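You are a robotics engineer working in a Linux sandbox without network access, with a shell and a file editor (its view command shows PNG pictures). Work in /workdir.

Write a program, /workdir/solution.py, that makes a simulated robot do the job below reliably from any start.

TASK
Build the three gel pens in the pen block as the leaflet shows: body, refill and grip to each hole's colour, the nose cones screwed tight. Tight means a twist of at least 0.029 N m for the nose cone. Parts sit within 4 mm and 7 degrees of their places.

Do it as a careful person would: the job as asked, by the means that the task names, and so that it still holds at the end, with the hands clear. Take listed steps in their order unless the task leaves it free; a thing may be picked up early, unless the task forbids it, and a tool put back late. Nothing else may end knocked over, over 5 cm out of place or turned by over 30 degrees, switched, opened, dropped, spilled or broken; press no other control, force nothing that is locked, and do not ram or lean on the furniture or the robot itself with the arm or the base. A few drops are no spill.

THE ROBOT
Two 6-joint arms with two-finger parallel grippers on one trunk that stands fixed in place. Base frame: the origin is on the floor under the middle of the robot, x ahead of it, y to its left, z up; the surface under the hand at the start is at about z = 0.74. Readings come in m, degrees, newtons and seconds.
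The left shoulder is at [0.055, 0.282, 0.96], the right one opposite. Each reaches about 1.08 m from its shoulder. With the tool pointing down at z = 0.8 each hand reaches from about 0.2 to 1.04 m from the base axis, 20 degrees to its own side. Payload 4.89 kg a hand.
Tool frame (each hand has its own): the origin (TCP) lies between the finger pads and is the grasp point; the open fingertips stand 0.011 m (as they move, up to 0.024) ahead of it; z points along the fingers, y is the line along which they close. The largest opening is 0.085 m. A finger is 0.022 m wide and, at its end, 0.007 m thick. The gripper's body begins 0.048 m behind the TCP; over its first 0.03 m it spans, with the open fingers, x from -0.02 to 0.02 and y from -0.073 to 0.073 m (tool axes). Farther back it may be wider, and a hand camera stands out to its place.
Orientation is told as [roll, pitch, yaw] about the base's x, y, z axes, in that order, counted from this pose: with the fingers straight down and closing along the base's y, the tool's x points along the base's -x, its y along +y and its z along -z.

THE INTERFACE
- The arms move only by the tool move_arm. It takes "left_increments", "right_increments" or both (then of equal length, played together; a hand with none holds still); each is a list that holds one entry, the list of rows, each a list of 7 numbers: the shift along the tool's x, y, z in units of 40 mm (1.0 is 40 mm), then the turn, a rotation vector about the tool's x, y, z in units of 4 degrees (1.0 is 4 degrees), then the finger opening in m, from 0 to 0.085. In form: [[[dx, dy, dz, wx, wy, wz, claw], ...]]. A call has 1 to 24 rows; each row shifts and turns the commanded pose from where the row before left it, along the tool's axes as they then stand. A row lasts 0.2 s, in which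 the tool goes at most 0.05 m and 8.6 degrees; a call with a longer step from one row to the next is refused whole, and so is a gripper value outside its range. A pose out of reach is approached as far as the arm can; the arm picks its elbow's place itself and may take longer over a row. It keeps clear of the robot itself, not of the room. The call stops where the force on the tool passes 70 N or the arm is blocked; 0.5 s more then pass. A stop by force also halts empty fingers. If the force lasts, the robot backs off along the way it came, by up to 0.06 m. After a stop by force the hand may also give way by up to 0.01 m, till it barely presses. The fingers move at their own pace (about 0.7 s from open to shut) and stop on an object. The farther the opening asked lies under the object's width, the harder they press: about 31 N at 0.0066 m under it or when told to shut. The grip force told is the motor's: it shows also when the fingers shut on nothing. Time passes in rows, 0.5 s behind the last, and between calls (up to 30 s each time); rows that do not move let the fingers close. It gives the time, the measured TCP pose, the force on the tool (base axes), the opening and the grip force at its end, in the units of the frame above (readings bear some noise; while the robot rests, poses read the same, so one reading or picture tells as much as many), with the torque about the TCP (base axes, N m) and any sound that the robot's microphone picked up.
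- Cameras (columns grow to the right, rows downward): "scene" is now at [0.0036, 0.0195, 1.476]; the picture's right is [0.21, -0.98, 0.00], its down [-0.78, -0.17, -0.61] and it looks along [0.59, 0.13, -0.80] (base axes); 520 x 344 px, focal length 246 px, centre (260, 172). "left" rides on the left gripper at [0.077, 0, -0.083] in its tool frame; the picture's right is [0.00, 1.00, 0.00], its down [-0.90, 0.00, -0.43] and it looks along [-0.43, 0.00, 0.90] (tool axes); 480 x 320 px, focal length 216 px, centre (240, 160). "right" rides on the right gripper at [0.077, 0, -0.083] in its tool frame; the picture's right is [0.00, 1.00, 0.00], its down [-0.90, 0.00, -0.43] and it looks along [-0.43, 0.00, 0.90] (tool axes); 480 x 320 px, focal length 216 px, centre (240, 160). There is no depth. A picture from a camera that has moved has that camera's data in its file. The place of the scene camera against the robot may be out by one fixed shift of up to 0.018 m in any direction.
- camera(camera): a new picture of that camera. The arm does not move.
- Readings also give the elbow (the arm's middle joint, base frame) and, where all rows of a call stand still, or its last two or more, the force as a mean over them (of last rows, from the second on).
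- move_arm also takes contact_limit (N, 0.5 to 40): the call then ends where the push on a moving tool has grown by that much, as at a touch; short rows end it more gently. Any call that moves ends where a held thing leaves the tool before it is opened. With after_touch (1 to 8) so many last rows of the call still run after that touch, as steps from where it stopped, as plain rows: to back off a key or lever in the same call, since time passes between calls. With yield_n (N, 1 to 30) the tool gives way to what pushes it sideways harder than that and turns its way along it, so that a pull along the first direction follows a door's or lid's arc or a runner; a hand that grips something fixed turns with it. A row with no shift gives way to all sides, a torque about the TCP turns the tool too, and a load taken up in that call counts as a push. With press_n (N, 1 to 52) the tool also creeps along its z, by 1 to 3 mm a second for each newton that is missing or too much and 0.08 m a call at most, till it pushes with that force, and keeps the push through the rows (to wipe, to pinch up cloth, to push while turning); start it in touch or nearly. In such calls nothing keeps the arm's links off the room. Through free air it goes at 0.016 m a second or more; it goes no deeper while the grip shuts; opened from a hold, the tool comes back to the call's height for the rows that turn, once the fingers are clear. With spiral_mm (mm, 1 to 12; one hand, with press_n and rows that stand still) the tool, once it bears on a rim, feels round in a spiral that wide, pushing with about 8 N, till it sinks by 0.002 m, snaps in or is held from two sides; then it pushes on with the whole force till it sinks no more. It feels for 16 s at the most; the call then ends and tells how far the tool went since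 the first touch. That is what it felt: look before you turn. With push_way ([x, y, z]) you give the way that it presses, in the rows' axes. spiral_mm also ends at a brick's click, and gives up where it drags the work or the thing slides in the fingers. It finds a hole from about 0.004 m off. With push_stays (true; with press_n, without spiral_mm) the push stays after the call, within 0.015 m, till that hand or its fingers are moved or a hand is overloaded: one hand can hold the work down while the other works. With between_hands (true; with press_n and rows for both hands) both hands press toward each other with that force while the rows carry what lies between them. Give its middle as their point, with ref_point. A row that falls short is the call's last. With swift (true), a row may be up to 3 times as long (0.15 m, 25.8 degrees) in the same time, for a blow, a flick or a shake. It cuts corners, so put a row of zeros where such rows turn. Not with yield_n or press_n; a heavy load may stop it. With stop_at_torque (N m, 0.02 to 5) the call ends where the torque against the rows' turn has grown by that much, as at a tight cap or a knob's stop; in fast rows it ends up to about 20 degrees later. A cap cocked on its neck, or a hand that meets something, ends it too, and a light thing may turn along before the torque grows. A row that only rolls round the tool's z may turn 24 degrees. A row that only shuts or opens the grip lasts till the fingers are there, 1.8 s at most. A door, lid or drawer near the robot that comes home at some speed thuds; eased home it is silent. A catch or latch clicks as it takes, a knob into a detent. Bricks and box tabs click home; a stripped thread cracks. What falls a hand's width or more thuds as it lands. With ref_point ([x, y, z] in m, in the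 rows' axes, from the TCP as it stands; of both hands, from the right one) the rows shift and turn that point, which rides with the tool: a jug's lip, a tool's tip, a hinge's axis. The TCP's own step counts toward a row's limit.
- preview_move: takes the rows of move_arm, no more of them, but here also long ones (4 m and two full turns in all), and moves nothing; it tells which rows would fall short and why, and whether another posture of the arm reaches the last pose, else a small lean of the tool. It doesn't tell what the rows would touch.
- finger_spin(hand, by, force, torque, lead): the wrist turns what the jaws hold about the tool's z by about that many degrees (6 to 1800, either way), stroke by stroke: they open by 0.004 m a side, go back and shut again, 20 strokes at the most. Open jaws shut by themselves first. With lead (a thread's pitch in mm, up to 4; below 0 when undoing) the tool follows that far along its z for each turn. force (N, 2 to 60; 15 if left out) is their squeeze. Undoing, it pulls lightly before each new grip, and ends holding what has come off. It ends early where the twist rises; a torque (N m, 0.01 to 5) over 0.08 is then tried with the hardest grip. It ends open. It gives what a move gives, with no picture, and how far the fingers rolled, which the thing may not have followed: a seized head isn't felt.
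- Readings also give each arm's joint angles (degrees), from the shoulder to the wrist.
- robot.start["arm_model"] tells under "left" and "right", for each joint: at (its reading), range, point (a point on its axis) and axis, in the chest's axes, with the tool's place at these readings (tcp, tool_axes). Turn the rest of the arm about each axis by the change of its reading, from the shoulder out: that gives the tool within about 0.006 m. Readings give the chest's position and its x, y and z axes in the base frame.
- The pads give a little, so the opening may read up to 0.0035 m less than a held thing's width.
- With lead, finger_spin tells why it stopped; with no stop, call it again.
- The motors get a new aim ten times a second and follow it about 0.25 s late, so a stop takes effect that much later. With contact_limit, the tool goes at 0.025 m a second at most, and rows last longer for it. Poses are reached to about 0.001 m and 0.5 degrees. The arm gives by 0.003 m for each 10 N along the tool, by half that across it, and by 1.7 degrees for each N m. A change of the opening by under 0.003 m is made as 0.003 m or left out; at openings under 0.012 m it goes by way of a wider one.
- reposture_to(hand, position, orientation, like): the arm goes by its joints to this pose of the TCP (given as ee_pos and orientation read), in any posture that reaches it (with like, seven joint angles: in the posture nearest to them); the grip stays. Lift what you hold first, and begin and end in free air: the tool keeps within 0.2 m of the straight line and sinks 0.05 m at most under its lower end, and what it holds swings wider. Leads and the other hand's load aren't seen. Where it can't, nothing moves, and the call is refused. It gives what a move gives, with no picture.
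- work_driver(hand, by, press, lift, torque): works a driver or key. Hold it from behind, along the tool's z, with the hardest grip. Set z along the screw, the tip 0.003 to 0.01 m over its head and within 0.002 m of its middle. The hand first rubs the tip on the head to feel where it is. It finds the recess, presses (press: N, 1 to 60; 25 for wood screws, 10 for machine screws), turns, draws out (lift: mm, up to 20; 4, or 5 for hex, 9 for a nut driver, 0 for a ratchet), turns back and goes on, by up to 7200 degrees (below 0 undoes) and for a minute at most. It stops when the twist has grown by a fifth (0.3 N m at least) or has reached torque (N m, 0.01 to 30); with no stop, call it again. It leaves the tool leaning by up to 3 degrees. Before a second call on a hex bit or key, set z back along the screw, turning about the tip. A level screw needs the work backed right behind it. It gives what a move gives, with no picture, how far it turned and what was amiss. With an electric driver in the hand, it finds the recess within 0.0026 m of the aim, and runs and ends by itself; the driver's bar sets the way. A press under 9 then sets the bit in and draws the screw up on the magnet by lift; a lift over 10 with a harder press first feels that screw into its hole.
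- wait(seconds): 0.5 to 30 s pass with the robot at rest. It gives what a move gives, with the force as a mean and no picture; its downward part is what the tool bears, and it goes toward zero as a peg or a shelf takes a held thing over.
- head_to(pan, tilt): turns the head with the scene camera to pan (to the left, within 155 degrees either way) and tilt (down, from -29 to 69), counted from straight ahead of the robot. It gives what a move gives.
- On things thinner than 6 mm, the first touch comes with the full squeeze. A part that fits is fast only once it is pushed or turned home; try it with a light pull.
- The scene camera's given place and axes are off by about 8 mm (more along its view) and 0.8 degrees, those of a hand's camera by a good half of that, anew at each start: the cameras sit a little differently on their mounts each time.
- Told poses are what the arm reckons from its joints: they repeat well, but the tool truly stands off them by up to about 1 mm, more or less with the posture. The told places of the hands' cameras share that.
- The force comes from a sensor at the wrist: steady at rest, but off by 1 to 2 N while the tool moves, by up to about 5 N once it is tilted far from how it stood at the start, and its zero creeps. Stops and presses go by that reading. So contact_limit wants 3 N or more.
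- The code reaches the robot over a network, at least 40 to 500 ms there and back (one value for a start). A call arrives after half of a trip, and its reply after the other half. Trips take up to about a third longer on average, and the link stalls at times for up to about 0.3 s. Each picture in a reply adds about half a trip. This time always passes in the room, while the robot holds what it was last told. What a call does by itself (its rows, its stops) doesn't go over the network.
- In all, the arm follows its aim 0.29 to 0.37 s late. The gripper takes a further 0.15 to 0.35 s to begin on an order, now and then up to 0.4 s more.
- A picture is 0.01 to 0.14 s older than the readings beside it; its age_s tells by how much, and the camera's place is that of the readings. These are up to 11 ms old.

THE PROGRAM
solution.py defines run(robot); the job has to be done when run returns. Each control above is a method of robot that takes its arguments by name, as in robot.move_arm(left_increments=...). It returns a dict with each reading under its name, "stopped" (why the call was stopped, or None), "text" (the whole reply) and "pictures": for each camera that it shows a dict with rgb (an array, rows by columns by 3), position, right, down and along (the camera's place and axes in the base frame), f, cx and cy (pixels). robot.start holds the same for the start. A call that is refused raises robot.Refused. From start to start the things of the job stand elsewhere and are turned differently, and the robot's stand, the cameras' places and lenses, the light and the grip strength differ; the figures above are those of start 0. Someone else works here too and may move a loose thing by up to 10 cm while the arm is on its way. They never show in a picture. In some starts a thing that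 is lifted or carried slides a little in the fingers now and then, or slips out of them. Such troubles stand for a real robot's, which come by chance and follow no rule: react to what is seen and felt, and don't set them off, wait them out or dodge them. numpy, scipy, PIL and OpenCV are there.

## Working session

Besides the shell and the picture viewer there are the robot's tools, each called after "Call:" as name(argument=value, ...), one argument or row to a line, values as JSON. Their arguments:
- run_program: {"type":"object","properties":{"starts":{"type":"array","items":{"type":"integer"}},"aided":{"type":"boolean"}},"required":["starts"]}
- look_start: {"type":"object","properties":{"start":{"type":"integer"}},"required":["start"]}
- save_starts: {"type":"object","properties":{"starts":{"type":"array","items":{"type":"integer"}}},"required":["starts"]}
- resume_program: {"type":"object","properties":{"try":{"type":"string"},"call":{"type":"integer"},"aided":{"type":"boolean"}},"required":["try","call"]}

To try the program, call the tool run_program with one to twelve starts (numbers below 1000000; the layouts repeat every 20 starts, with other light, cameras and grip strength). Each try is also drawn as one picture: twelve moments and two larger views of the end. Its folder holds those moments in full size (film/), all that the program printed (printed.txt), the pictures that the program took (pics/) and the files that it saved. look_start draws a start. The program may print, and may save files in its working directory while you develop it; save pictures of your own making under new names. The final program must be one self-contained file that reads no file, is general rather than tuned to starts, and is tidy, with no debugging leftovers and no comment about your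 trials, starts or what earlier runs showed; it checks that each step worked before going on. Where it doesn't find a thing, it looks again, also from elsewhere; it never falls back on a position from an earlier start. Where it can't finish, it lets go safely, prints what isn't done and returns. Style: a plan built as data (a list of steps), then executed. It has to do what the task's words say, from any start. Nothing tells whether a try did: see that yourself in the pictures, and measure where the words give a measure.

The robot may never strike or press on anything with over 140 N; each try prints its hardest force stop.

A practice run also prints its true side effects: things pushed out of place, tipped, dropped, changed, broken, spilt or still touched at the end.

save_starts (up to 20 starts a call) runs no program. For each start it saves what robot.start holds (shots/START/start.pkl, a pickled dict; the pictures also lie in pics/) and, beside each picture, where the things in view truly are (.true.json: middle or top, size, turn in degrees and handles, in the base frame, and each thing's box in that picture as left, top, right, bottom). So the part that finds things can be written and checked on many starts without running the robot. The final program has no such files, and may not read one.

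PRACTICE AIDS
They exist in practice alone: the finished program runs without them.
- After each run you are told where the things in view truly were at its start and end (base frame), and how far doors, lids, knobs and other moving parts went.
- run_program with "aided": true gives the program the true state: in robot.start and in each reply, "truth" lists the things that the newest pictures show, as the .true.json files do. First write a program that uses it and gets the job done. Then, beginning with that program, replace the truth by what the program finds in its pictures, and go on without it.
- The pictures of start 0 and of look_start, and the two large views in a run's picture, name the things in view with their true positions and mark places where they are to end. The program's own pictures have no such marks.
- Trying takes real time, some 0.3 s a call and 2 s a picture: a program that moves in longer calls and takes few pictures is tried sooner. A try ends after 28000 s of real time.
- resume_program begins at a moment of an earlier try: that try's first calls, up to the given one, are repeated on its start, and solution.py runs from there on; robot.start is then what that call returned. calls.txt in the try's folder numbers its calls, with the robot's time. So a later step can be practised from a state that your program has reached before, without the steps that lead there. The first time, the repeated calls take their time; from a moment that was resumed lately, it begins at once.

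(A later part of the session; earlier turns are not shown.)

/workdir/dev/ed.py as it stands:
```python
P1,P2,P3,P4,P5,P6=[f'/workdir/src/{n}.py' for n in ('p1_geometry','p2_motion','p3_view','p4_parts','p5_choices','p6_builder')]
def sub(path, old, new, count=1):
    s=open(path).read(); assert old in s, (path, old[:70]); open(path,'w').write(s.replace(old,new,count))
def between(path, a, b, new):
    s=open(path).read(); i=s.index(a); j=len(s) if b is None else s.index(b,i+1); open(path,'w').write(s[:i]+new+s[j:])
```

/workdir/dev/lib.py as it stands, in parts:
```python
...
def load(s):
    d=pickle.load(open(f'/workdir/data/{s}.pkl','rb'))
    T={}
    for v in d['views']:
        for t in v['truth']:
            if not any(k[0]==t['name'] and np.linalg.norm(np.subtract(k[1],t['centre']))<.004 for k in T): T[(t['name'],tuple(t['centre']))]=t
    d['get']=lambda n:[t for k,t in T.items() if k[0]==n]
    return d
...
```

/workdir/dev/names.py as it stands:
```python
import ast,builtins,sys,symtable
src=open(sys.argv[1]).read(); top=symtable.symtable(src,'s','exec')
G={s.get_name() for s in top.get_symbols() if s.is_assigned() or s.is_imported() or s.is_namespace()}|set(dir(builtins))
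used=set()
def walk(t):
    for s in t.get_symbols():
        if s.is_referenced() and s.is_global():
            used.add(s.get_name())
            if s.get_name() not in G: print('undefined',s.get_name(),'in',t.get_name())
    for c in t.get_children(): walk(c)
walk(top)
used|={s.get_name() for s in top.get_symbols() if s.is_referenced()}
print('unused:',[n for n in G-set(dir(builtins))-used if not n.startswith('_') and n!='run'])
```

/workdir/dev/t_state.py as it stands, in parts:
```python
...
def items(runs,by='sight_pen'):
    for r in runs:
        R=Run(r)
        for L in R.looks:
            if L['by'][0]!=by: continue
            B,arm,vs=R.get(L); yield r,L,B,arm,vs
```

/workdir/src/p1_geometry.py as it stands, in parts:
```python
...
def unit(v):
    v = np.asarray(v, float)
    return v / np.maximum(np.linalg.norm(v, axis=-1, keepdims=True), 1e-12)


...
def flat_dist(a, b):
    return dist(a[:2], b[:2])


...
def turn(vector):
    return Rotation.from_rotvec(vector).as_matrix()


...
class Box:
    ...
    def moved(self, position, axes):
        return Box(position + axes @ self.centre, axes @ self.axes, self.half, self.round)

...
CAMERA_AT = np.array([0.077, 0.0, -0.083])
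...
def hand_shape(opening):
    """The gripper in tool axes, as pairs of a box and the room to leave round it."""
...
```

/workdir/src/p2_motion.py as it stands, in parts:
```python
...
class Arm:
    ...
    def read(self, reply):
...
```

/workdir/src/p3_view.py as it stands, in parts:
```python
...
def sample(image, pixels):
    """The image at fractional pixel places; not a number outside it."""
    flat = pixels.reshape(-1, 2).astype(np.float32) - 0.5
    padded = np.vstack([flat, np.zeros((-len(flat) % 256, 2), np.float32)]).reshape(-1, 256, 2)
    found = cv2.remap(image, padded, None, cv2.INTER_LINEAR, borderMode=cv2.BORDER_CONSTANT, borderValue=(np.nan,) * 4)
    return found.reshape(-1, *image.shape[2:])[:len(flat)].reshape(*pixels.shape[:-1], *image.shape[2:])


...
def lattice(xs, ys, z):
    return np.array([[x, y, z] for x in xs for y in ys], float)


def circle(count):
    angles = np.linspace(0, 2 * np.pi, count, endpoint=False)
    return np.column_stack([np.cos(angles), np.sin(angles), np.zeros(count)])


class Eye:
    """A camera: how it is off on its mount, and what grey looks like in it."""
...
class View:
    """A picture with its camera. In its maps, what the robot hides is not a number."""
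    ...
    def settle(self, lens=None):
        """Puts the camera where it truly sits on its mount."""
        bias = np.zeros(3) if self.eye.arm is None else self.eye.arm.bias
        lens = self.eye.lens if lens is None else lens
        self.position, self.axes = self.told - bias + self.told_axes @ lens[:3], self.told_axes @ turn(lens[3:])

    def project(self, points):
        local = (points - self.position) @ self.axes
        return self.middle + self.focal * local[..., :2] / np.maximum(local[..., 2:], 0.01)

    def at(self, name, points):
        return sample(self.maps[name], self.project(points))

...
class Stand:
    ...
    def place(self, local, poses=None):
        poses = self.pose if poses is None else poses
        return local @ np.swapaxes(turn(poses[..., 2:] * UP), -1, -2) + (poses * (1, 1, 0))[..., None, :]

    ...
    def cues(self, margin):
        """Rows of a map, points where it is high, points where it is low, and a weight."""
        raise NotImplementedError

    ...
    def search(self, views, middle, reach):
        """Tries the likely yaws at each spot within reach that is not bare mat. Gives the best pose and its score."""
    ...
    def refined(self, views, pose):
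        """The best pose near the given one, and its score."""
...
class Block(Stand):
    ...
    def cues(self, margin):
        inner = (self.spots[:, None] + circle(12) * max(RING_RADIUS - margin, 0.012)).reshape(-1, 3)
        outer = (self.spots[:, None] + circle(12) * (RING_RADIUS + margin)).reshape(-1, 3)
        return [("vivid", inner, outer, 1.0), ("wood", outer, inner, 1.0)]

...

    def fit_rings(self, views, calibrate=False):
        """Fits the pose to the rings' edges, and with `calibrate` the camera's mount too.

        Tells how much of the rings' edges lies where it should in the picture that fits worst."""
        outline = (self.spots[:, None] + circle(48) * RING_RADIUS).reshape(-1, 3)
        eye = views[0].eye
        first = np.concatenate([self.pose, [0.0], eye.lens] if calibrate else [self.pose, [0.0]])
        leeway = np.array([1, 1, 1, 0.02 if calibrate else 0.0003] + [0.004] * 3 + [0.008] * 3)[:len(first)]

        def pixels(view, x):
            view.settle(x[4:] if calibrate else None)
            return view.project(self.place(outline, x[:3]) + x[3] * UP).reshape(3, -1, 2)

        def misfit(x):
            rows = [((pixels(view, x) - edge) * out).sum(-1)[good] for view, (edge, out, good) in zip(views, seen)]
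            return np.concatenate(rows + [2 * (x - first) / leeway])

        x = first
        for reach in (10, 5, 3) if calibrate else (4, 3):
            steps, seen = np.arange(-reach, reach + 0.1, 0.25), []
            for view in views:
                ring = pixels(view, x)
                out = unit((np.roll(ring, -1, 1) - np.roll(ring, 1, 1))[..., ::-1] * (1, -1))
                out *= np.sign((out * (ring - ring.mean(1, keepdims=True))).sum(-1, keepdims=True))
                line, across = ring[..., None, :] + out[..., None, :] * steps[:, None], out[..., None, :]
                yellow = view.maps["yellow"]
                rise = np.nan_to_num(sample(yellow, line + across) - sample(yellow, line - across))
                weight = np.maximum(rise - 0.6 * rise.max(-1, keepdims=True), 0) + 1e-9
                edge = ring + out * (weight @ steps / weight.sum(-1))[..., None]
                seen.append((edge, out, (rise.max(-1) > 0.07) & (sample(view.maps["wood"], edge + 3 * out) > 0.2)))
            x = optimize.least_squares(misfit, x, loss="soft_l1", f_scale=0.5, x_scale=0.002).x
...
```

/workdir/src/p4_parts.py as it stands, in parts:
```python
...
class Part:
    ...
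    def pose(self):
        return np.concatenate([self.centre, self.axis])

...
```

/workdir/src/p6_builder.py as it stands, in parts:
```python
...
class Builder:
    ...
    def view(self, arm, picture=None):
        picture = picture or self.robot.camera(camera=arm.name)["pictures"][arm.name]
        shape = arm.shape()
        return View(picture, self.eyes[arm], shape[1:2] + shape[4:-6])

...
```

View /workdir/view/look.png

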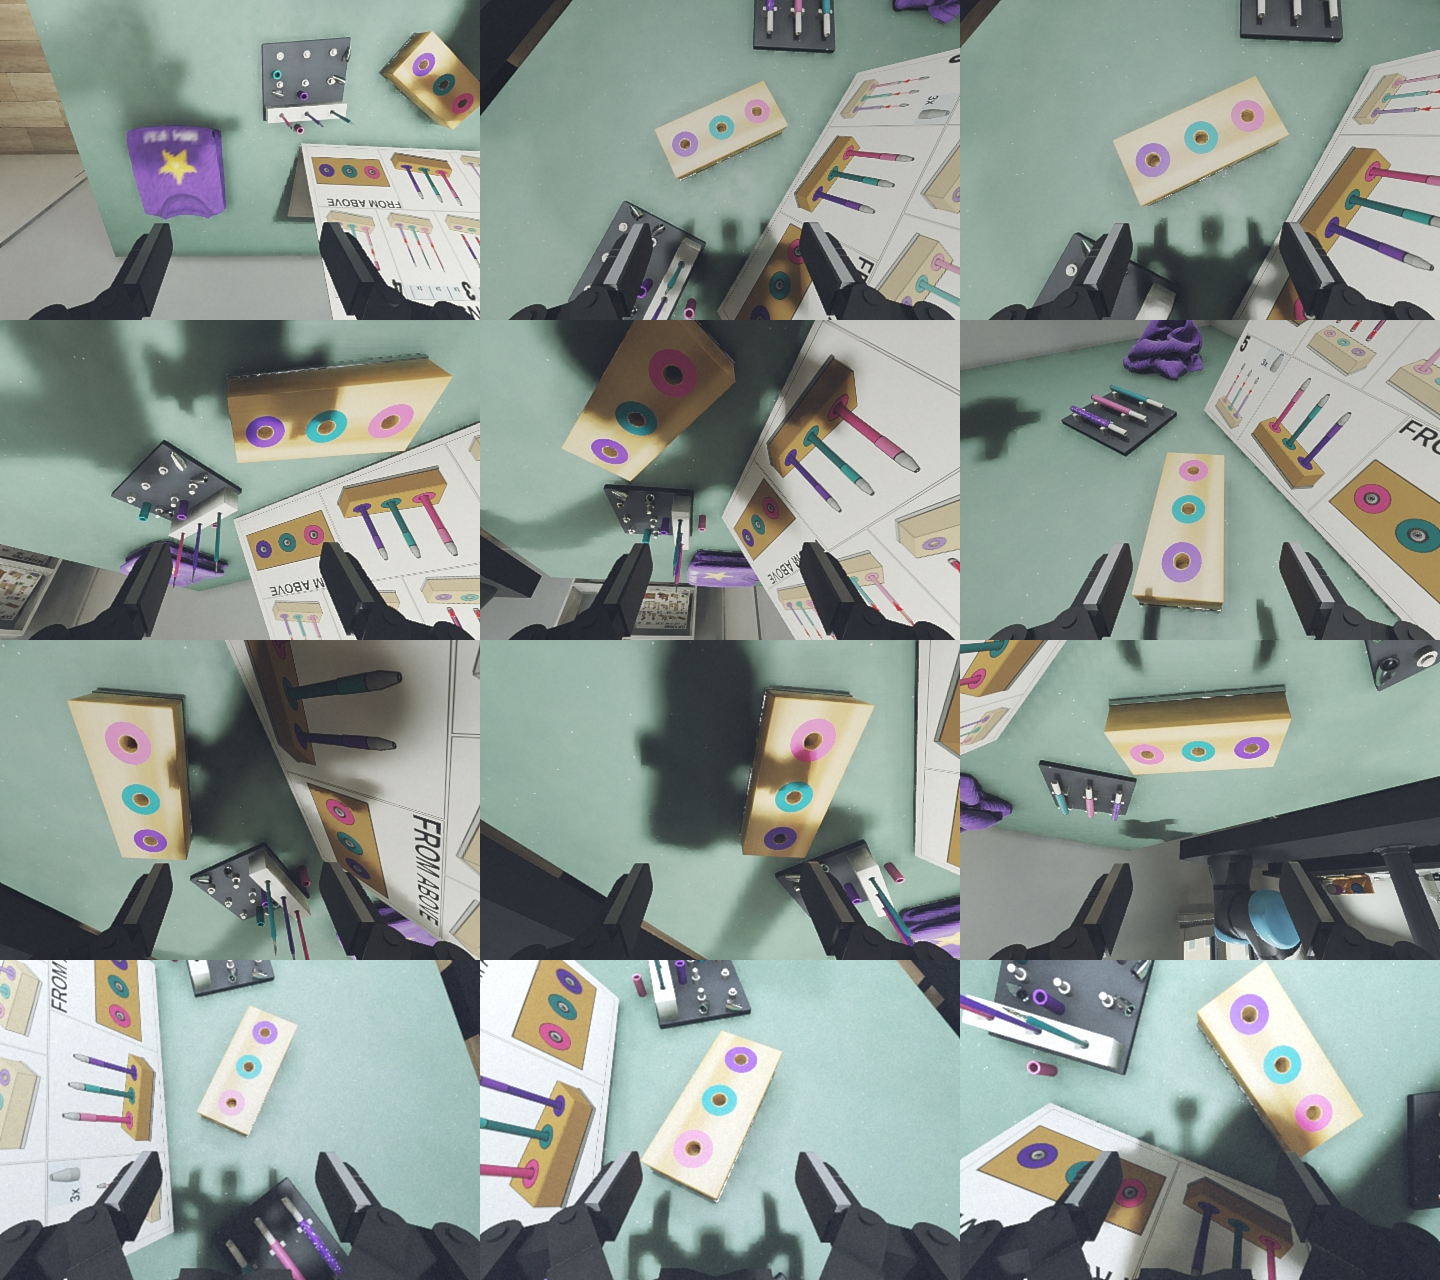

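```bash
cd /workdir; head -c 900 runs/032_start101/calls.txt; echo; cat runs/032_start101/pics/035_right.json | head -c 700; echo; ls runs/032_start101 shots | head -60; cat dev/lib.py
```

```text
1 3.6 s move_arm
2 7.5 s move_arm
3 7.7 s camera
4 16.7 s move_arm
5 16.9 s camera
6 19.5 s move_arm
7 19.7 s camera
8 23.5 s move_arm
9 23.7 s camera
10 29.2 s move_arm
11 29.4 s camera
12 33.0 s move_arm
13 33.2 s camera
14 37.5 s move_arm
15 37.8 s camera
16 40.7 s move_arm
17 41.0 s camera
18 47.0 s move_arm
19 51.0 s move_arm
20 51.2 s camera
21 57.3 s move_arm
22 58.5 s move_arm
23 59.9 s move_arm
24 61.3 s move_arm
25 61.5 s camera
26 71.2 s move_arm
27 71.4 s camera
28 73.8 s move_arm
29 74.0 s camera
30 77.5 s move_arm
31 77.7 s camera
32 80.6 s move_arm
33 80.9 s camera
34 85.6 s move_arm
35 85.8 s camera
36 89.7 s move_arm
37 89.9 s camera
38 92.9 s move_arm
39 93.1 s camera
40 99.0 s move_arm
41 104.1 s move_arm
42 104.3 s camera
43 105.6 s move_arm
44 107.6 s move_arm
45 113.3 s move_arm
46 114.5 s move_arm
47 120.0 s move_arm
48 120.2 s camera
49 122.6 s move_arm
50 122.8 s
{"position": [0.5983, 0.0521, 1.0602], "right": [0.8632, 0.5048, 0.0009], "down": [0.4984, -0.8522, -0.1591], "along": [-0.0796, 0.1378, -0.9873], "f": 215.7, "cx": 240.0, "cy": 160.0, "age_s": 0.027}
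runs/032_start101:
calls.txt
film
film.png
pics
printed.txt
solution.py

shots:
0
1
10
11
12
13
14
15
16
17
18
19
2
3
4
5
6
7
8
9
import pickle,glob,sys,time
import numpy as np, cv2
def load(s):
    d=pickle.load(open(f'/workdir/data/{s}.pkl','rb'))
    T={}
    for v in d['views']:
        for t in v['truth']:
            if not any(k[0]==t['name'] and np.linalg.norm(np.subtract(k[1],t['centre']))<.004 for k in T): T[(t['name'],tuple(t['centre']))]=t
    d['get']=lambda n:[t for k,t in T.items() if k[0]==n]
    return d
def sheet(ims,cols,out,rgb=True):
    h=max(i.shape[0] for i in ims);w=max(i.shape[1] for i in ims)
    W=np.zeros((h*((len(ims)+cols-1)//cols),w*cols,3),np.uint8)
    for k,i in enumerate(ims):
        if i.ndim==2: i=np.dstack([i]*3)
        W[h*(k//cols):h*(k//cols)+i.shape[0],w*(k%cols):w*(k%cols)+i.shape[1]]=i
    cv2.imwrite(out,W[...,::-1] if rgb else W)
def label(im,t):
    im=np.ascontiguousarray(im); cv2.putText(im,str(t),(2,12),0,.45,(255,255,0),1); return im
class FakeArm: pass
def views(d,s,G,tag=None,cam=None,cal=True):
    out=[]; eyes=d.setdefault('eyes',{})
    for v in d['views']:
        c=v['cam']
        if v['tag']=='start' and c=='scene': continue
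        if c not in eyes:
            a=None
            if c!='scene':
                a=FakeArm(); a.bias=np.zeros(3)
            eyes[c]=G['Eye'](c,a)
            if a and cal:
                x=pickle.load(open(f"/workdir/data/{s}_{c}.cal",'rb')); eyes[c].lens=x[:6]
                a.bias=x[8:11]-[*d['get']('pen block')[0]['centre'][:2],.7812]
        elif (tag and not v['tag'].startswith(tag)) or (cam and c!=cam): continue
        boxes=[]
        if c!='scene':
            st=d['start']; o=st[c+'_orientation']
            p,ax,op=v.get('pose') or (np.array(st[c+'_ee_pos']),G['attitude'](o[2],o[1],o[0]),.085)
            boxes=[b.moved(p-eyes[c].arm.bias,ax) for b,_ in G['hand_shape'](op)[4:]+G['hand_shape'](0)[1:2]]
        w=G['View'](v['pic'],eyes[c],boxes); w.tag=v['tag']; w.rgb=np.array(v['pic']['rgb'],np.uint8)
        if (tag and not v['tag'].startswith(tag)) or (cam and c!=cam) or (not tag and (c=='scene' or v['tag']=='start')): continue
        out.append(w)
    return out
def src(*names):
    G={}
    exec(compile(''.join(open(f).read() for n in names for f in sorted(glob.glob(f'/workdir/src/p{n}_*.py'))),'src','exec'),G); return G
def crop(v,P,r=32,sc=3):
    c=v.project(np.array(P,float)); M=np.array([[sc,0,sc*(r-c[0]+.5)-.5],[0,sc,sc*(r-c[1]+.5)-.5]])
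    im=cv2.warpAffine(v.rgb,M,(2*r*sc,2*r*sc),flags=cv2.INTER_CUBIC)
    return im,lambda Q:((v.project(np.array(Q,float))-c+r)*sc-.5)
def dots(im,uv,col=(255,255,0)):
    for p in uv.reshape(-1,2):
        x,y=int(round(p[0])),int(round(p[1]))
        if 0<=x<im.shape[1] and 0<=y<im.shape[0]: im[y,x]=col
def scatter(sets,title='',W=480,H=380):
    allx=np.concatenate([s[0] for s in sets]); ally=np.concatenate([s[1] for s in sets]); im=np.full((H,W,3),255,np.uint8)
    x0,x1,y0,y1=allx.min(),allx.max(),ally.min(),ally.max()
    fx=lambda x:(40+(x-x0)/(x1-x0+1e-9)*(W-50)); fy=lambda y:(H-22-(y-y0)/(y1-y0+1e-9)*(H-42))
    for lo,hi,hor in((x0,x1,0),(y0,y1,1)):
        st=min((m*10.**e for e in range(-4,4) for m in(1,2,5) if (hi-lo)/(m*10.**e)<9))
        for v in np.arange(np.ceil(lo/st)*st,hi,st):
            if hor: cv2.line(im,(40,int(fy(v))),(W,int(fy(v))),(225,)*3); cv2.putText(im,f'{v:.3g}',(0,int(fy(v))+4),0,.38,(0,0,0))
            else: cv2.line(im,(int(fx(v)),18),(int(fx(v)),H-20),(225,)*3); cv2.putText(im,f'{v:.3g}',(int(fx(v))-12,H-6),0,.38,(0,0,0))
    for x,y,c,r in sets:
        for a,b in zip(fx(x),fy(y)): cv2.circle(im,(int(a),int(b)),r,c,-1)
    cv2.putText(im,title,(60,13),0,.45,(0,0,0)); return im
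```

```bash
cd /workdir; export OMP_NUM_THREADS=1 OPENBLAS_NUM_THREADS=1; cat > dev/raw.py <<'E'
exec(open('/workdir/dev/replay.py').read())
CAM=np.column_stack([[0,1,0],unit([-0.9,0,-0.43]),unit([-0.43,0,0.9])])
class FA:
    def __init__(s): s.bias=np.zeros(3)
    def add_bias(s,c): s.bias=s.bias+c
def raw_views(run,cam):
    eye=Eye(cam,FA()); out={}
    for f in sorted(glob.glob(f'/workdir/runs/{run}/pics/*_{cam}.png'),key=lambda f:int(os.path.basename(f).split('_')[0])):
        def make(f=f):
            d=json.load(open(f[:-4]+'.json')); d['rgb']=np.array(Image.open(f).convert('RGB'))
            ax=np.column_stack([d['right'],d['down'],d['along']])@CAM.T; p=np.array(d['position'])-ax@CAMERA_AT
            sh=[b.moved(p,ax) for b,_ in hand_shape(.085)]
            v=View(d,eye,sh[1:2]+sh[4:]); v.rgb=d['rgb']; return v
        out[int(os.path.basename(f).split('_')[0])]=make
    out[0](); return eye,out
E
cat > /tmp/v.py <<'E'
exec(open('/workdir/dev/raw.py').read())
import inspect
for cam,rng in (('right',(35,55)),('left',(5,27))):
    eye,mk=raw_views('032_start101',cam); vs=[m() for n,m in mk.items() if rng[0]<=n<=rng[1]]
    print(eye.grey.round(3).tolist())
    b=Block(); b.pose=np.array([.545,.144,np.radians(-125)]); b.pose,sc=b.refined(vs,b.pose); print(b.pose*[1000,1000,57.3],sc)
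    print(b.fit_rings(vs,calibrate=True), eye.lens*1000, b.pose*[1000,1000,57.3])
    for v in vs:
        p=b.pose.copy(); s=b.fit_rings([v]); b.pose=p
        ring=lambda r:b.place((b.spots[:,None]+circle(24)*r).reshape(-1,3)).reshape(3,-1,3)
        f=lambda x:np.round(x,2).tolist()
        print(f'{s:.2f} wood',f(np.nanmean(v.at('wood',ring(.022)),1)),'rise',f(np.nanmean(v.at('yellow',ring(.021))-v.at('yellow',ring(.014)),1)),'tint',f(np.nanmean(sample(v.tint,v.project(ring(.022))),(0,1))))
E
python3 /tmp/v.py
```

```text
[-0.028, 0.023]
[ 554.1  130.6 -124.4] 0.5781278169649577
0.9497645211930926 [ -3.6 -12.3  -5.2   6.3   1.7   6.7] [ 545.3  142.9 -124.7]
1.00 wood [0.9900000095367432, 0.8799999952316284, 0.8399999737739563] rise [0.1899999976158142, 0.3400000035762787, 0.3100000023841858] tint [0.07000000029802322, -0.12999999523162842]
1.00 wood [1.0, 0.8799999952316284, 0.8600000143051147] rise [0.2199999988079071, 0.3400000035762787, 0.3400000035762787] tint [0.05999999865889549, -0.12999999523162842]
1.00 wood [1.0, 1.0, 1.0] rise [0.28999999165534973, 0.7300000190734863, 0.8799999952316284] tint [0.11999999731779099, -0.27000001072883606]
1.00 wood [0.9900000095367432, 1.0, 1.0] rise [0.30000001192092896, 0.6700000166893005, 0.6299999952316284] tint [0.1599999964237213, -0.25]
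1.00 wood [1.0, 0.9900000095367432, 0.8700000047683716] rise [0.27000001072883606, 0.5400000214576721, 0.38999998569488525] tint [0.07000000029802322, -0.17000000178813934]
0.96 wood [1.0, 1.0, 1.0] rise [0.23000000417232513, 0.6100000143051147, 0.6200000047683716] tint [0.07999999821186066, -0.20000000298023224]
0.99 wood [0.9900000095367432, 1.0, 1.0] rise [0.30000001192092896, 0.7200000286102295, 0.7799999713897705] tint [0.14000000059604645, -0.2800000011920929]
1.00 wood [0.9900000095367432, 0.9599999785423279, 0.9599999785423279] rise [0.25999999046325684, 0.5400000214576721, 0.6100000143051147] tint [0.07999999821186066, -0.1899999976158142]
[-0.031, 0.074]
[ 546.   137.3 -124.8] 1.3008964986281186
0.8468776732249788 [  1.    3.5   0.2 -10.9  -3.8  -2.8] [ 546.   144.  -124.7]
0.89 wood [0.7799999713897705, 0.8299999833106995, 0.8600000143051147] rise [0.10000000149011612, 0.3100000023841858, 0.3400000035762787] tint [0.03999999910593033, -0.11999999731779099]
0.95 wood [0.8899999856948853, 0.9300000071525574, 0.9700000286102295] rise [0.1599999964237213, 0.44999998807907104, 0.47999998927116394] tint [0.05000000074505806, -0.1599999964237213]
1.00 wood [1.0, 0.9399999976158142, 0.9100000262260437] rise [0.3499999940395355, 0.4000000059604645, 0.38999998569488525] tint [0.05999999865889549, -0.18000000715255737]
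1.00 wood [1.0, 0.9900000095367432, 0.949999988079071] rise [0.2800000011920929, 0.5600000023841858, 0.49000000953674316] tint [0.05000000074505806, -0.1899999976158142]
1.00 wood [1.0, 1.0, 1.0] rise [0.4000000059604645, 0.7300000190734863, 0.9900000095367432] tint [0.15000000596046448, -0.3499999940395355]
0.95 wood [1.0, 1.0, 0.9900000095367432] rise [0.2800000011920929, 0.6200000047683716, 0.5799999833106995] tint [0.05999999865889549, -0.20999999344348907]
1.00 wood [0.9599999785423279, 0.9700000286102295, 0.9800000190734863] rise [0.2199999988079071, 0.5299999713897705, 0.5099999904632568] tint [0.05000000074505806, -0.18000000715255737]
1.00 wood [1.0, 0.9900000095367432, 0.9700000286102295] rise [0.30000001192092896, 0.5799999833106995, 0.5400000214576721] tint [0.05999999865889549, -0.20000000298023224]
```

```bash
cd /workdir; export OMP_NUM_THREADS=1 OPENBLAS_NUM_THREADS=1; cat > dev/t_cal.py <<'E'
exec(open('/workdir/dev/raw.py').read())
import re
rng=np.random.default_rng(1)
def calls(run): return [l.split()[-1] for l in open(f'/workdir/runs/{run}/calls.txt')]
TRUE={100:(.488,.163,-112),101:(.545,.144,-125),102:(.529,.193,117),103:(.587,.152,-175),104:(.584,.187,-178),105:(.535,.168,132),106:(.59,.144,76),107:(.647,.173,48),108:(.61,.132,-131),109:(.607,.14,-168)}
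for s in map(int,sys.argv[1:]):
  run=f'032_start{s}'; o=[]
  for cam in ('left','right'):
    eye,mk=raw_views(run,cam); vs=[m() for n,m in list(mk.items())[1:9]]; told=[(v.told,v.told_axes) for v in vs]; ref=None
    for k in range(5):
        d=unit(rng.normal(size=3))*(0,.008,.012,.016,.02)[k]; r=unit(rng.normal(size=3))*np.radians((0,.8,1.2,1.6,2)[k])
        eye.lens=np.zeros(6); eye.arm.bias=np.zeros(3)
        for v,(p,a) in zip(vs,told): v.told,v.told_axes=p+a@d,a@turn(r); v.settle()
        b=Block(); b.seen_close=False; t=np.array(TRUE[s]); 
        b.pose,sc=b.search(vs[:1],t,.12); b.pose=b.refined(vs,b.pose)[0]
        f=b.fit_rings(vs,calibrate=True); ref=b.pose if ref is None else ref
        o.append(f'{f:.2f}/{flat_dist(b.pose,t)*1000:.1f}')
    o.append('|')
  print(s,*o,flush=True)
E
echo before; (python3 dev/t_cal.py 100 101 102 103 104 & python3 dev/t_cal.py 105 106 107 108 109; wait)
python3 - <<'E'
exec(open('/workdir/dev/ed.py').read())
sub(P3,'''    def fit_rings(self''','''    def offset(self, view):
        """How many pixels the rings lie off their expected places in a picture."""
        shifts = lattice(np.arange(-40, 41, 2), np.arange(-40, 41, 2), 0)[:, None, :2]
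        total = 0
        for name, high, low, _ in self.cues(0.004):
            high, low = (sample(view.maps[name], view.project(points) + shifts) for points in (high, low))
            total += np.nan_to_num(high - low).sum(1)
        return shifts[np.argmax(total), 0]

    def fit_rings(self''')
sub(P3,'''        for reach in (10, 5, 3) if calibrate else (4, 3):
''','''        for reach in (7, 5, 3) if calibrate else (4, 3):
''')
sub(P3,'''                ring = pixels(view, x)
                out = unit((np.roll''','''                ring = pixels(view, x) + (self.offset(view) if calibrate and x is first else 0)
                out = unit((np.roll''')
E
echo after; (python3 dev/t_cal.py 100 101 102 103 104 & python3 dev/t_cal.py 105 106 107 108 109; wait)
```

```text
before
100 0.96/1.0 0.76/1.8 0.11/14.7 0.79/1.8 0.11/7.1 | 0.95/2.1 0.95/2.1 0.95/2.1 0.48/2.7 0.95/2.1 |
105 0.98/0.8 0.98/0.8 0.98/0.8 0.98/0.8 0.98/0.8 | 0.99/1.3 0.99/1.3 0.07/13.5 0.06/12.5 0.09/2.0 |
106 0.96/1.0 0.96/1.0 0.96/1.0 0.96/1.0 0.05/5.7 | 0.98/1.4 0.97/1.4 0.97/1.4 0.06/12.8 0.73/1.5 |
101 0.85/1.0 0.86/1.0 0.86/1.0 0.11/13.4 0.06/17.3 | 0.95/1.1 0.92/1.1 0.04/5.4 0.10/20.6 0.85/1.3 |
102 0.95/0.2 0.97/0.2 0.08/2.5 0.06/12.8 0.14/13.7 | 0.91/0.9 0.91/0.9 0.91/0.9 0.79/1.1 0.09/29.8 |
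107 0.92/0.4 0.11/11.8 0.06/12.7 0.10/16.6 0.09/21.1 | 1.00/1.0 1.00/1.0 0.99/1.0 0.06/18.5 0.11/16.5 |
103 0.98/0.5 0.98/0.5 0.08/10.7 0.09/10.5 0.10/2.5 | 0.96/1.3 0.96/1.3 0.96/1.3 0.08/21.4 0.96/1.3 |
108 0.99/0.4 0.99/0.4 0.99/0.4 0.48/1.5 0.07/17.9 | 0.89/1.1 0.89/1.1 0.89/1.1 0.08/12.4 0.89/1.1 |
104 0.98/0.3 0.75/1.7 0.99/0.3 0.99/0.3 0.98/0.3 | 0.97/1.2 0.97/1.2 0.97/1.2 0.97/1.2 0.97/1.2 |
109 0.95/0.6 0.63/1.5 0.95/0.6 0.93/0.6 0.08/13.7 | 1.00/1.0 1.00/1.0 1.00/1.0 1.00/1.0 1.00/1.0 |
after
105 0.06/28.5 0.05/28.3 0.08/18.3 0.09/27.5 0.12/26.9 | 0.06/18.3 0.08/28.7 0.06/32.4 0.08/17.7 0.07/26.2 |
100 0.06/35.4 0.08/37.8 0.06/25.7 0.12/38.0 0.10/26.6 | 0.09/44.3 0.11/33.7 0.13/20.9 0.06/46.4 0.12/14.4 |
106 0.07/4.7 0.07/2.5 0.07/10.8 0.06/12.1 0.06/22.5 | 0.06/4.1 0.11/8.4 0.06/8.7 0.06/14.0 0.12/15.9 |
101 0.06/14.0 0.06/6.8 0.09/40.4 0.09/41.3 0.06/19.9 | 0.06/32.8 0.06/17.8 0.06/30.6 0.10/16.8 0.06/11.7 |
107 0.06/12.9 0.07/7.1 0.06/23.0 0.08/59.4 0.06/26.8 | 0.06/4.4 0.06/0.7 0.06/2.4 0.05/16.7 0.07/17.8 |
102 0.06/10.5 0.09/9.2 0.06/20.0 0.14/23.2 0.11/47.6 | 0.08/6.5 0.06/14.0 0.08/8.9 0.08/22.1 0.06/26.7 |
108 0.06/2.1 0.06/1.6 0.08/4.5 0.12/15.7 0.06/31.5 | 0.06/9.6 0.08/14.0 0.06/13.8 0.06/27.2 0.06/2.8 |
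103 0.06/10.5 0.06/6.7 0.06/20.4 0.06/18.0 0.12/22.4 | 0.06/11.9 0.07/12.1 0.06/13.9 0.06/18.8 0.07/11.6 |
109 0.08/9.5 0.06/65.0 0.06/10.9 0.11/18.9 0.07/23.3 | 0.13/2.9 0.11/5.6 0.06/5.7 0.10/5.8 0.09/6.0 |
104 0.06/23.2 0.06/22.5 0.06/9.8 0.06/5.5 0.14/27.9 | 0.06/47.5 0.06/18.7 0.06/56.3 0.10/13.1 0.06/25.0 |
```

```bash
cd /workdir; export OMP_NUM_THREADS=1 OPENBLAS_NUM_THREADS=1; python3 - <<'E'
exec(open('/workdir/dev/ed.py').read())
sub(P3,'''view.project(points) + shifts) for points in (high, low))''','''view.project(self.place(points)) + shifts) for points in (high, low))''')
E
echo after; (python3 dev/t_cal.py 100 101 102 103 104 & python3 dev/t_cal.py 105 106 107 108 109; wait)
```

```text
after
100 0.96/1.0 0.96/1.0 0.96/1.0 0.96/1.0 0.96/1.0 | 0.95/2.1 0.95/2.1 0.95/2.1 0.95/2.1 0.95/2.1 |
105 0.98/0.8 0.98/0.8 0.98/0.8 0.98/0.8 0.98/0.8 | 0.99/1.3 0.99/1.3 0.06/4.4 0.99/1.3 0.99/1.3 |
101 0.85/1.0 0.86/1.0 0.86/1.0 0.86/1.0 0.86/1.0 | 0.95/1.0 0.95/1.0 0.95/1.1 0.95/1.0 0.95/1.1 |
106 0.96/1.0 0.96/1.0 0.96/1.0 0.96/1.0 0.06/17.4 | 0.97/1.4 0.97/1.4 0.97/1.4 0.97/1.4 0.98/1.4 |
102 0.95/0.2 0.95/0.2 0.95/0.2 0.95/0.2 0.95/0.2 | 0.91/0.9 0.91/0.9 0.91/0.9 0.91/0.9 0.91/0.9 |
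107 0.92/0.4 0.92/0.4 0.92/0.4 0.92/0.4 0.92/0.4 | 1.00/1.0 1.00/1.0 0.99/1.0 0.99/1.0 1.00/1.0 |
103 0.98/0.5 0.98/0.5 0.98/0.5 0.98/0.5 0.98/0.5 | 0.96/1.3 0.96/1.3 0.96/1.3 0.96/1.3 0.96/1.3 |
108 0.99/0.4 0.99/0.4 0.99/0.4 0.99/0.4 0.11/14.7 | 0.89/1.1 0.89/1.1 0.89/1.1 0.89/1.1 0.89/1.1 |
109 0.95/0.6 0.96/0.6 0.95/0.6 0.95/0.6 0.95/0.6 | 1.00/1.0 1.00/1.0 1.00/1.0 1.00/1.0 1.00/1.0 |
104 0.98/0.3 0.99/0.3 0.99/0.3 0.99/0.3 0.98/0.3 | 0.97/1.2 0.97/1.2 0.97/1.2 0.97/1.2 0.97/1.2 |
```

```bash
cd /workdir; ls; ls src dev; awk 'length>120 {print FILENAME": "FNR}' src/*.py; wc -l src/*.py solution.py; cat dev/build.sh
```

```text
__pycache__
data
dev
pics
runs
shots
solution.py
src
src_v1
start0
view
dev:
base.py
build.sh
collect.py
debug.py
drop.py
e1.py
e10.py
e11.py
e12.py
e13.py
e14.py
e15.py
e16.py
e2.py
e3.py
e4.py
e5.py
e6.py
e7.py
e8.py
e9.py
ed.py
flip.py
last.sh
lib.py
mont.py
names.py
picks.py
raw.py
replay.py
showlook.py
smoke.py
smokeall.sh
t_cal.py
t_chain.py
t_cone.py
t_cone2.py
t_cone3.py
t_cone4.py
t_dir.py
t_dir2.py
t_dir3.py
t_dir4.py
t_false.py
t_hold.py
t_hold2.py
t_inv.py
t_lying.py
t_margin.py
t_parts.py
t_plan.py
t_scan.py
t_self.py
t_self2.py
t_stand.py
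t_state.py
t_team.py
v1.py
v2.py
v3.py
v4.py
v5.py
v6.py
x_slip.py

src:
p1_geometry.py
p2_motion.py
p3_view.py
p4_parts.py
p5_choices.py
p6_builder.py
   257 src/p1_geometry.py
   171 src/p2_motion.py
   338 src/p3_view.py
   452 src/p4_parts.py
   235 src/p5_choices.py
   672 src/p6_builder.py
  2116 solution.py
  4241 total
#!/bin/bash
cd /workdir; cat src/p[1-6]_*.py "$@" > solution.py; python -m py_compile solution.py && wc -l solution.py
python dev/names.py solution.py
```

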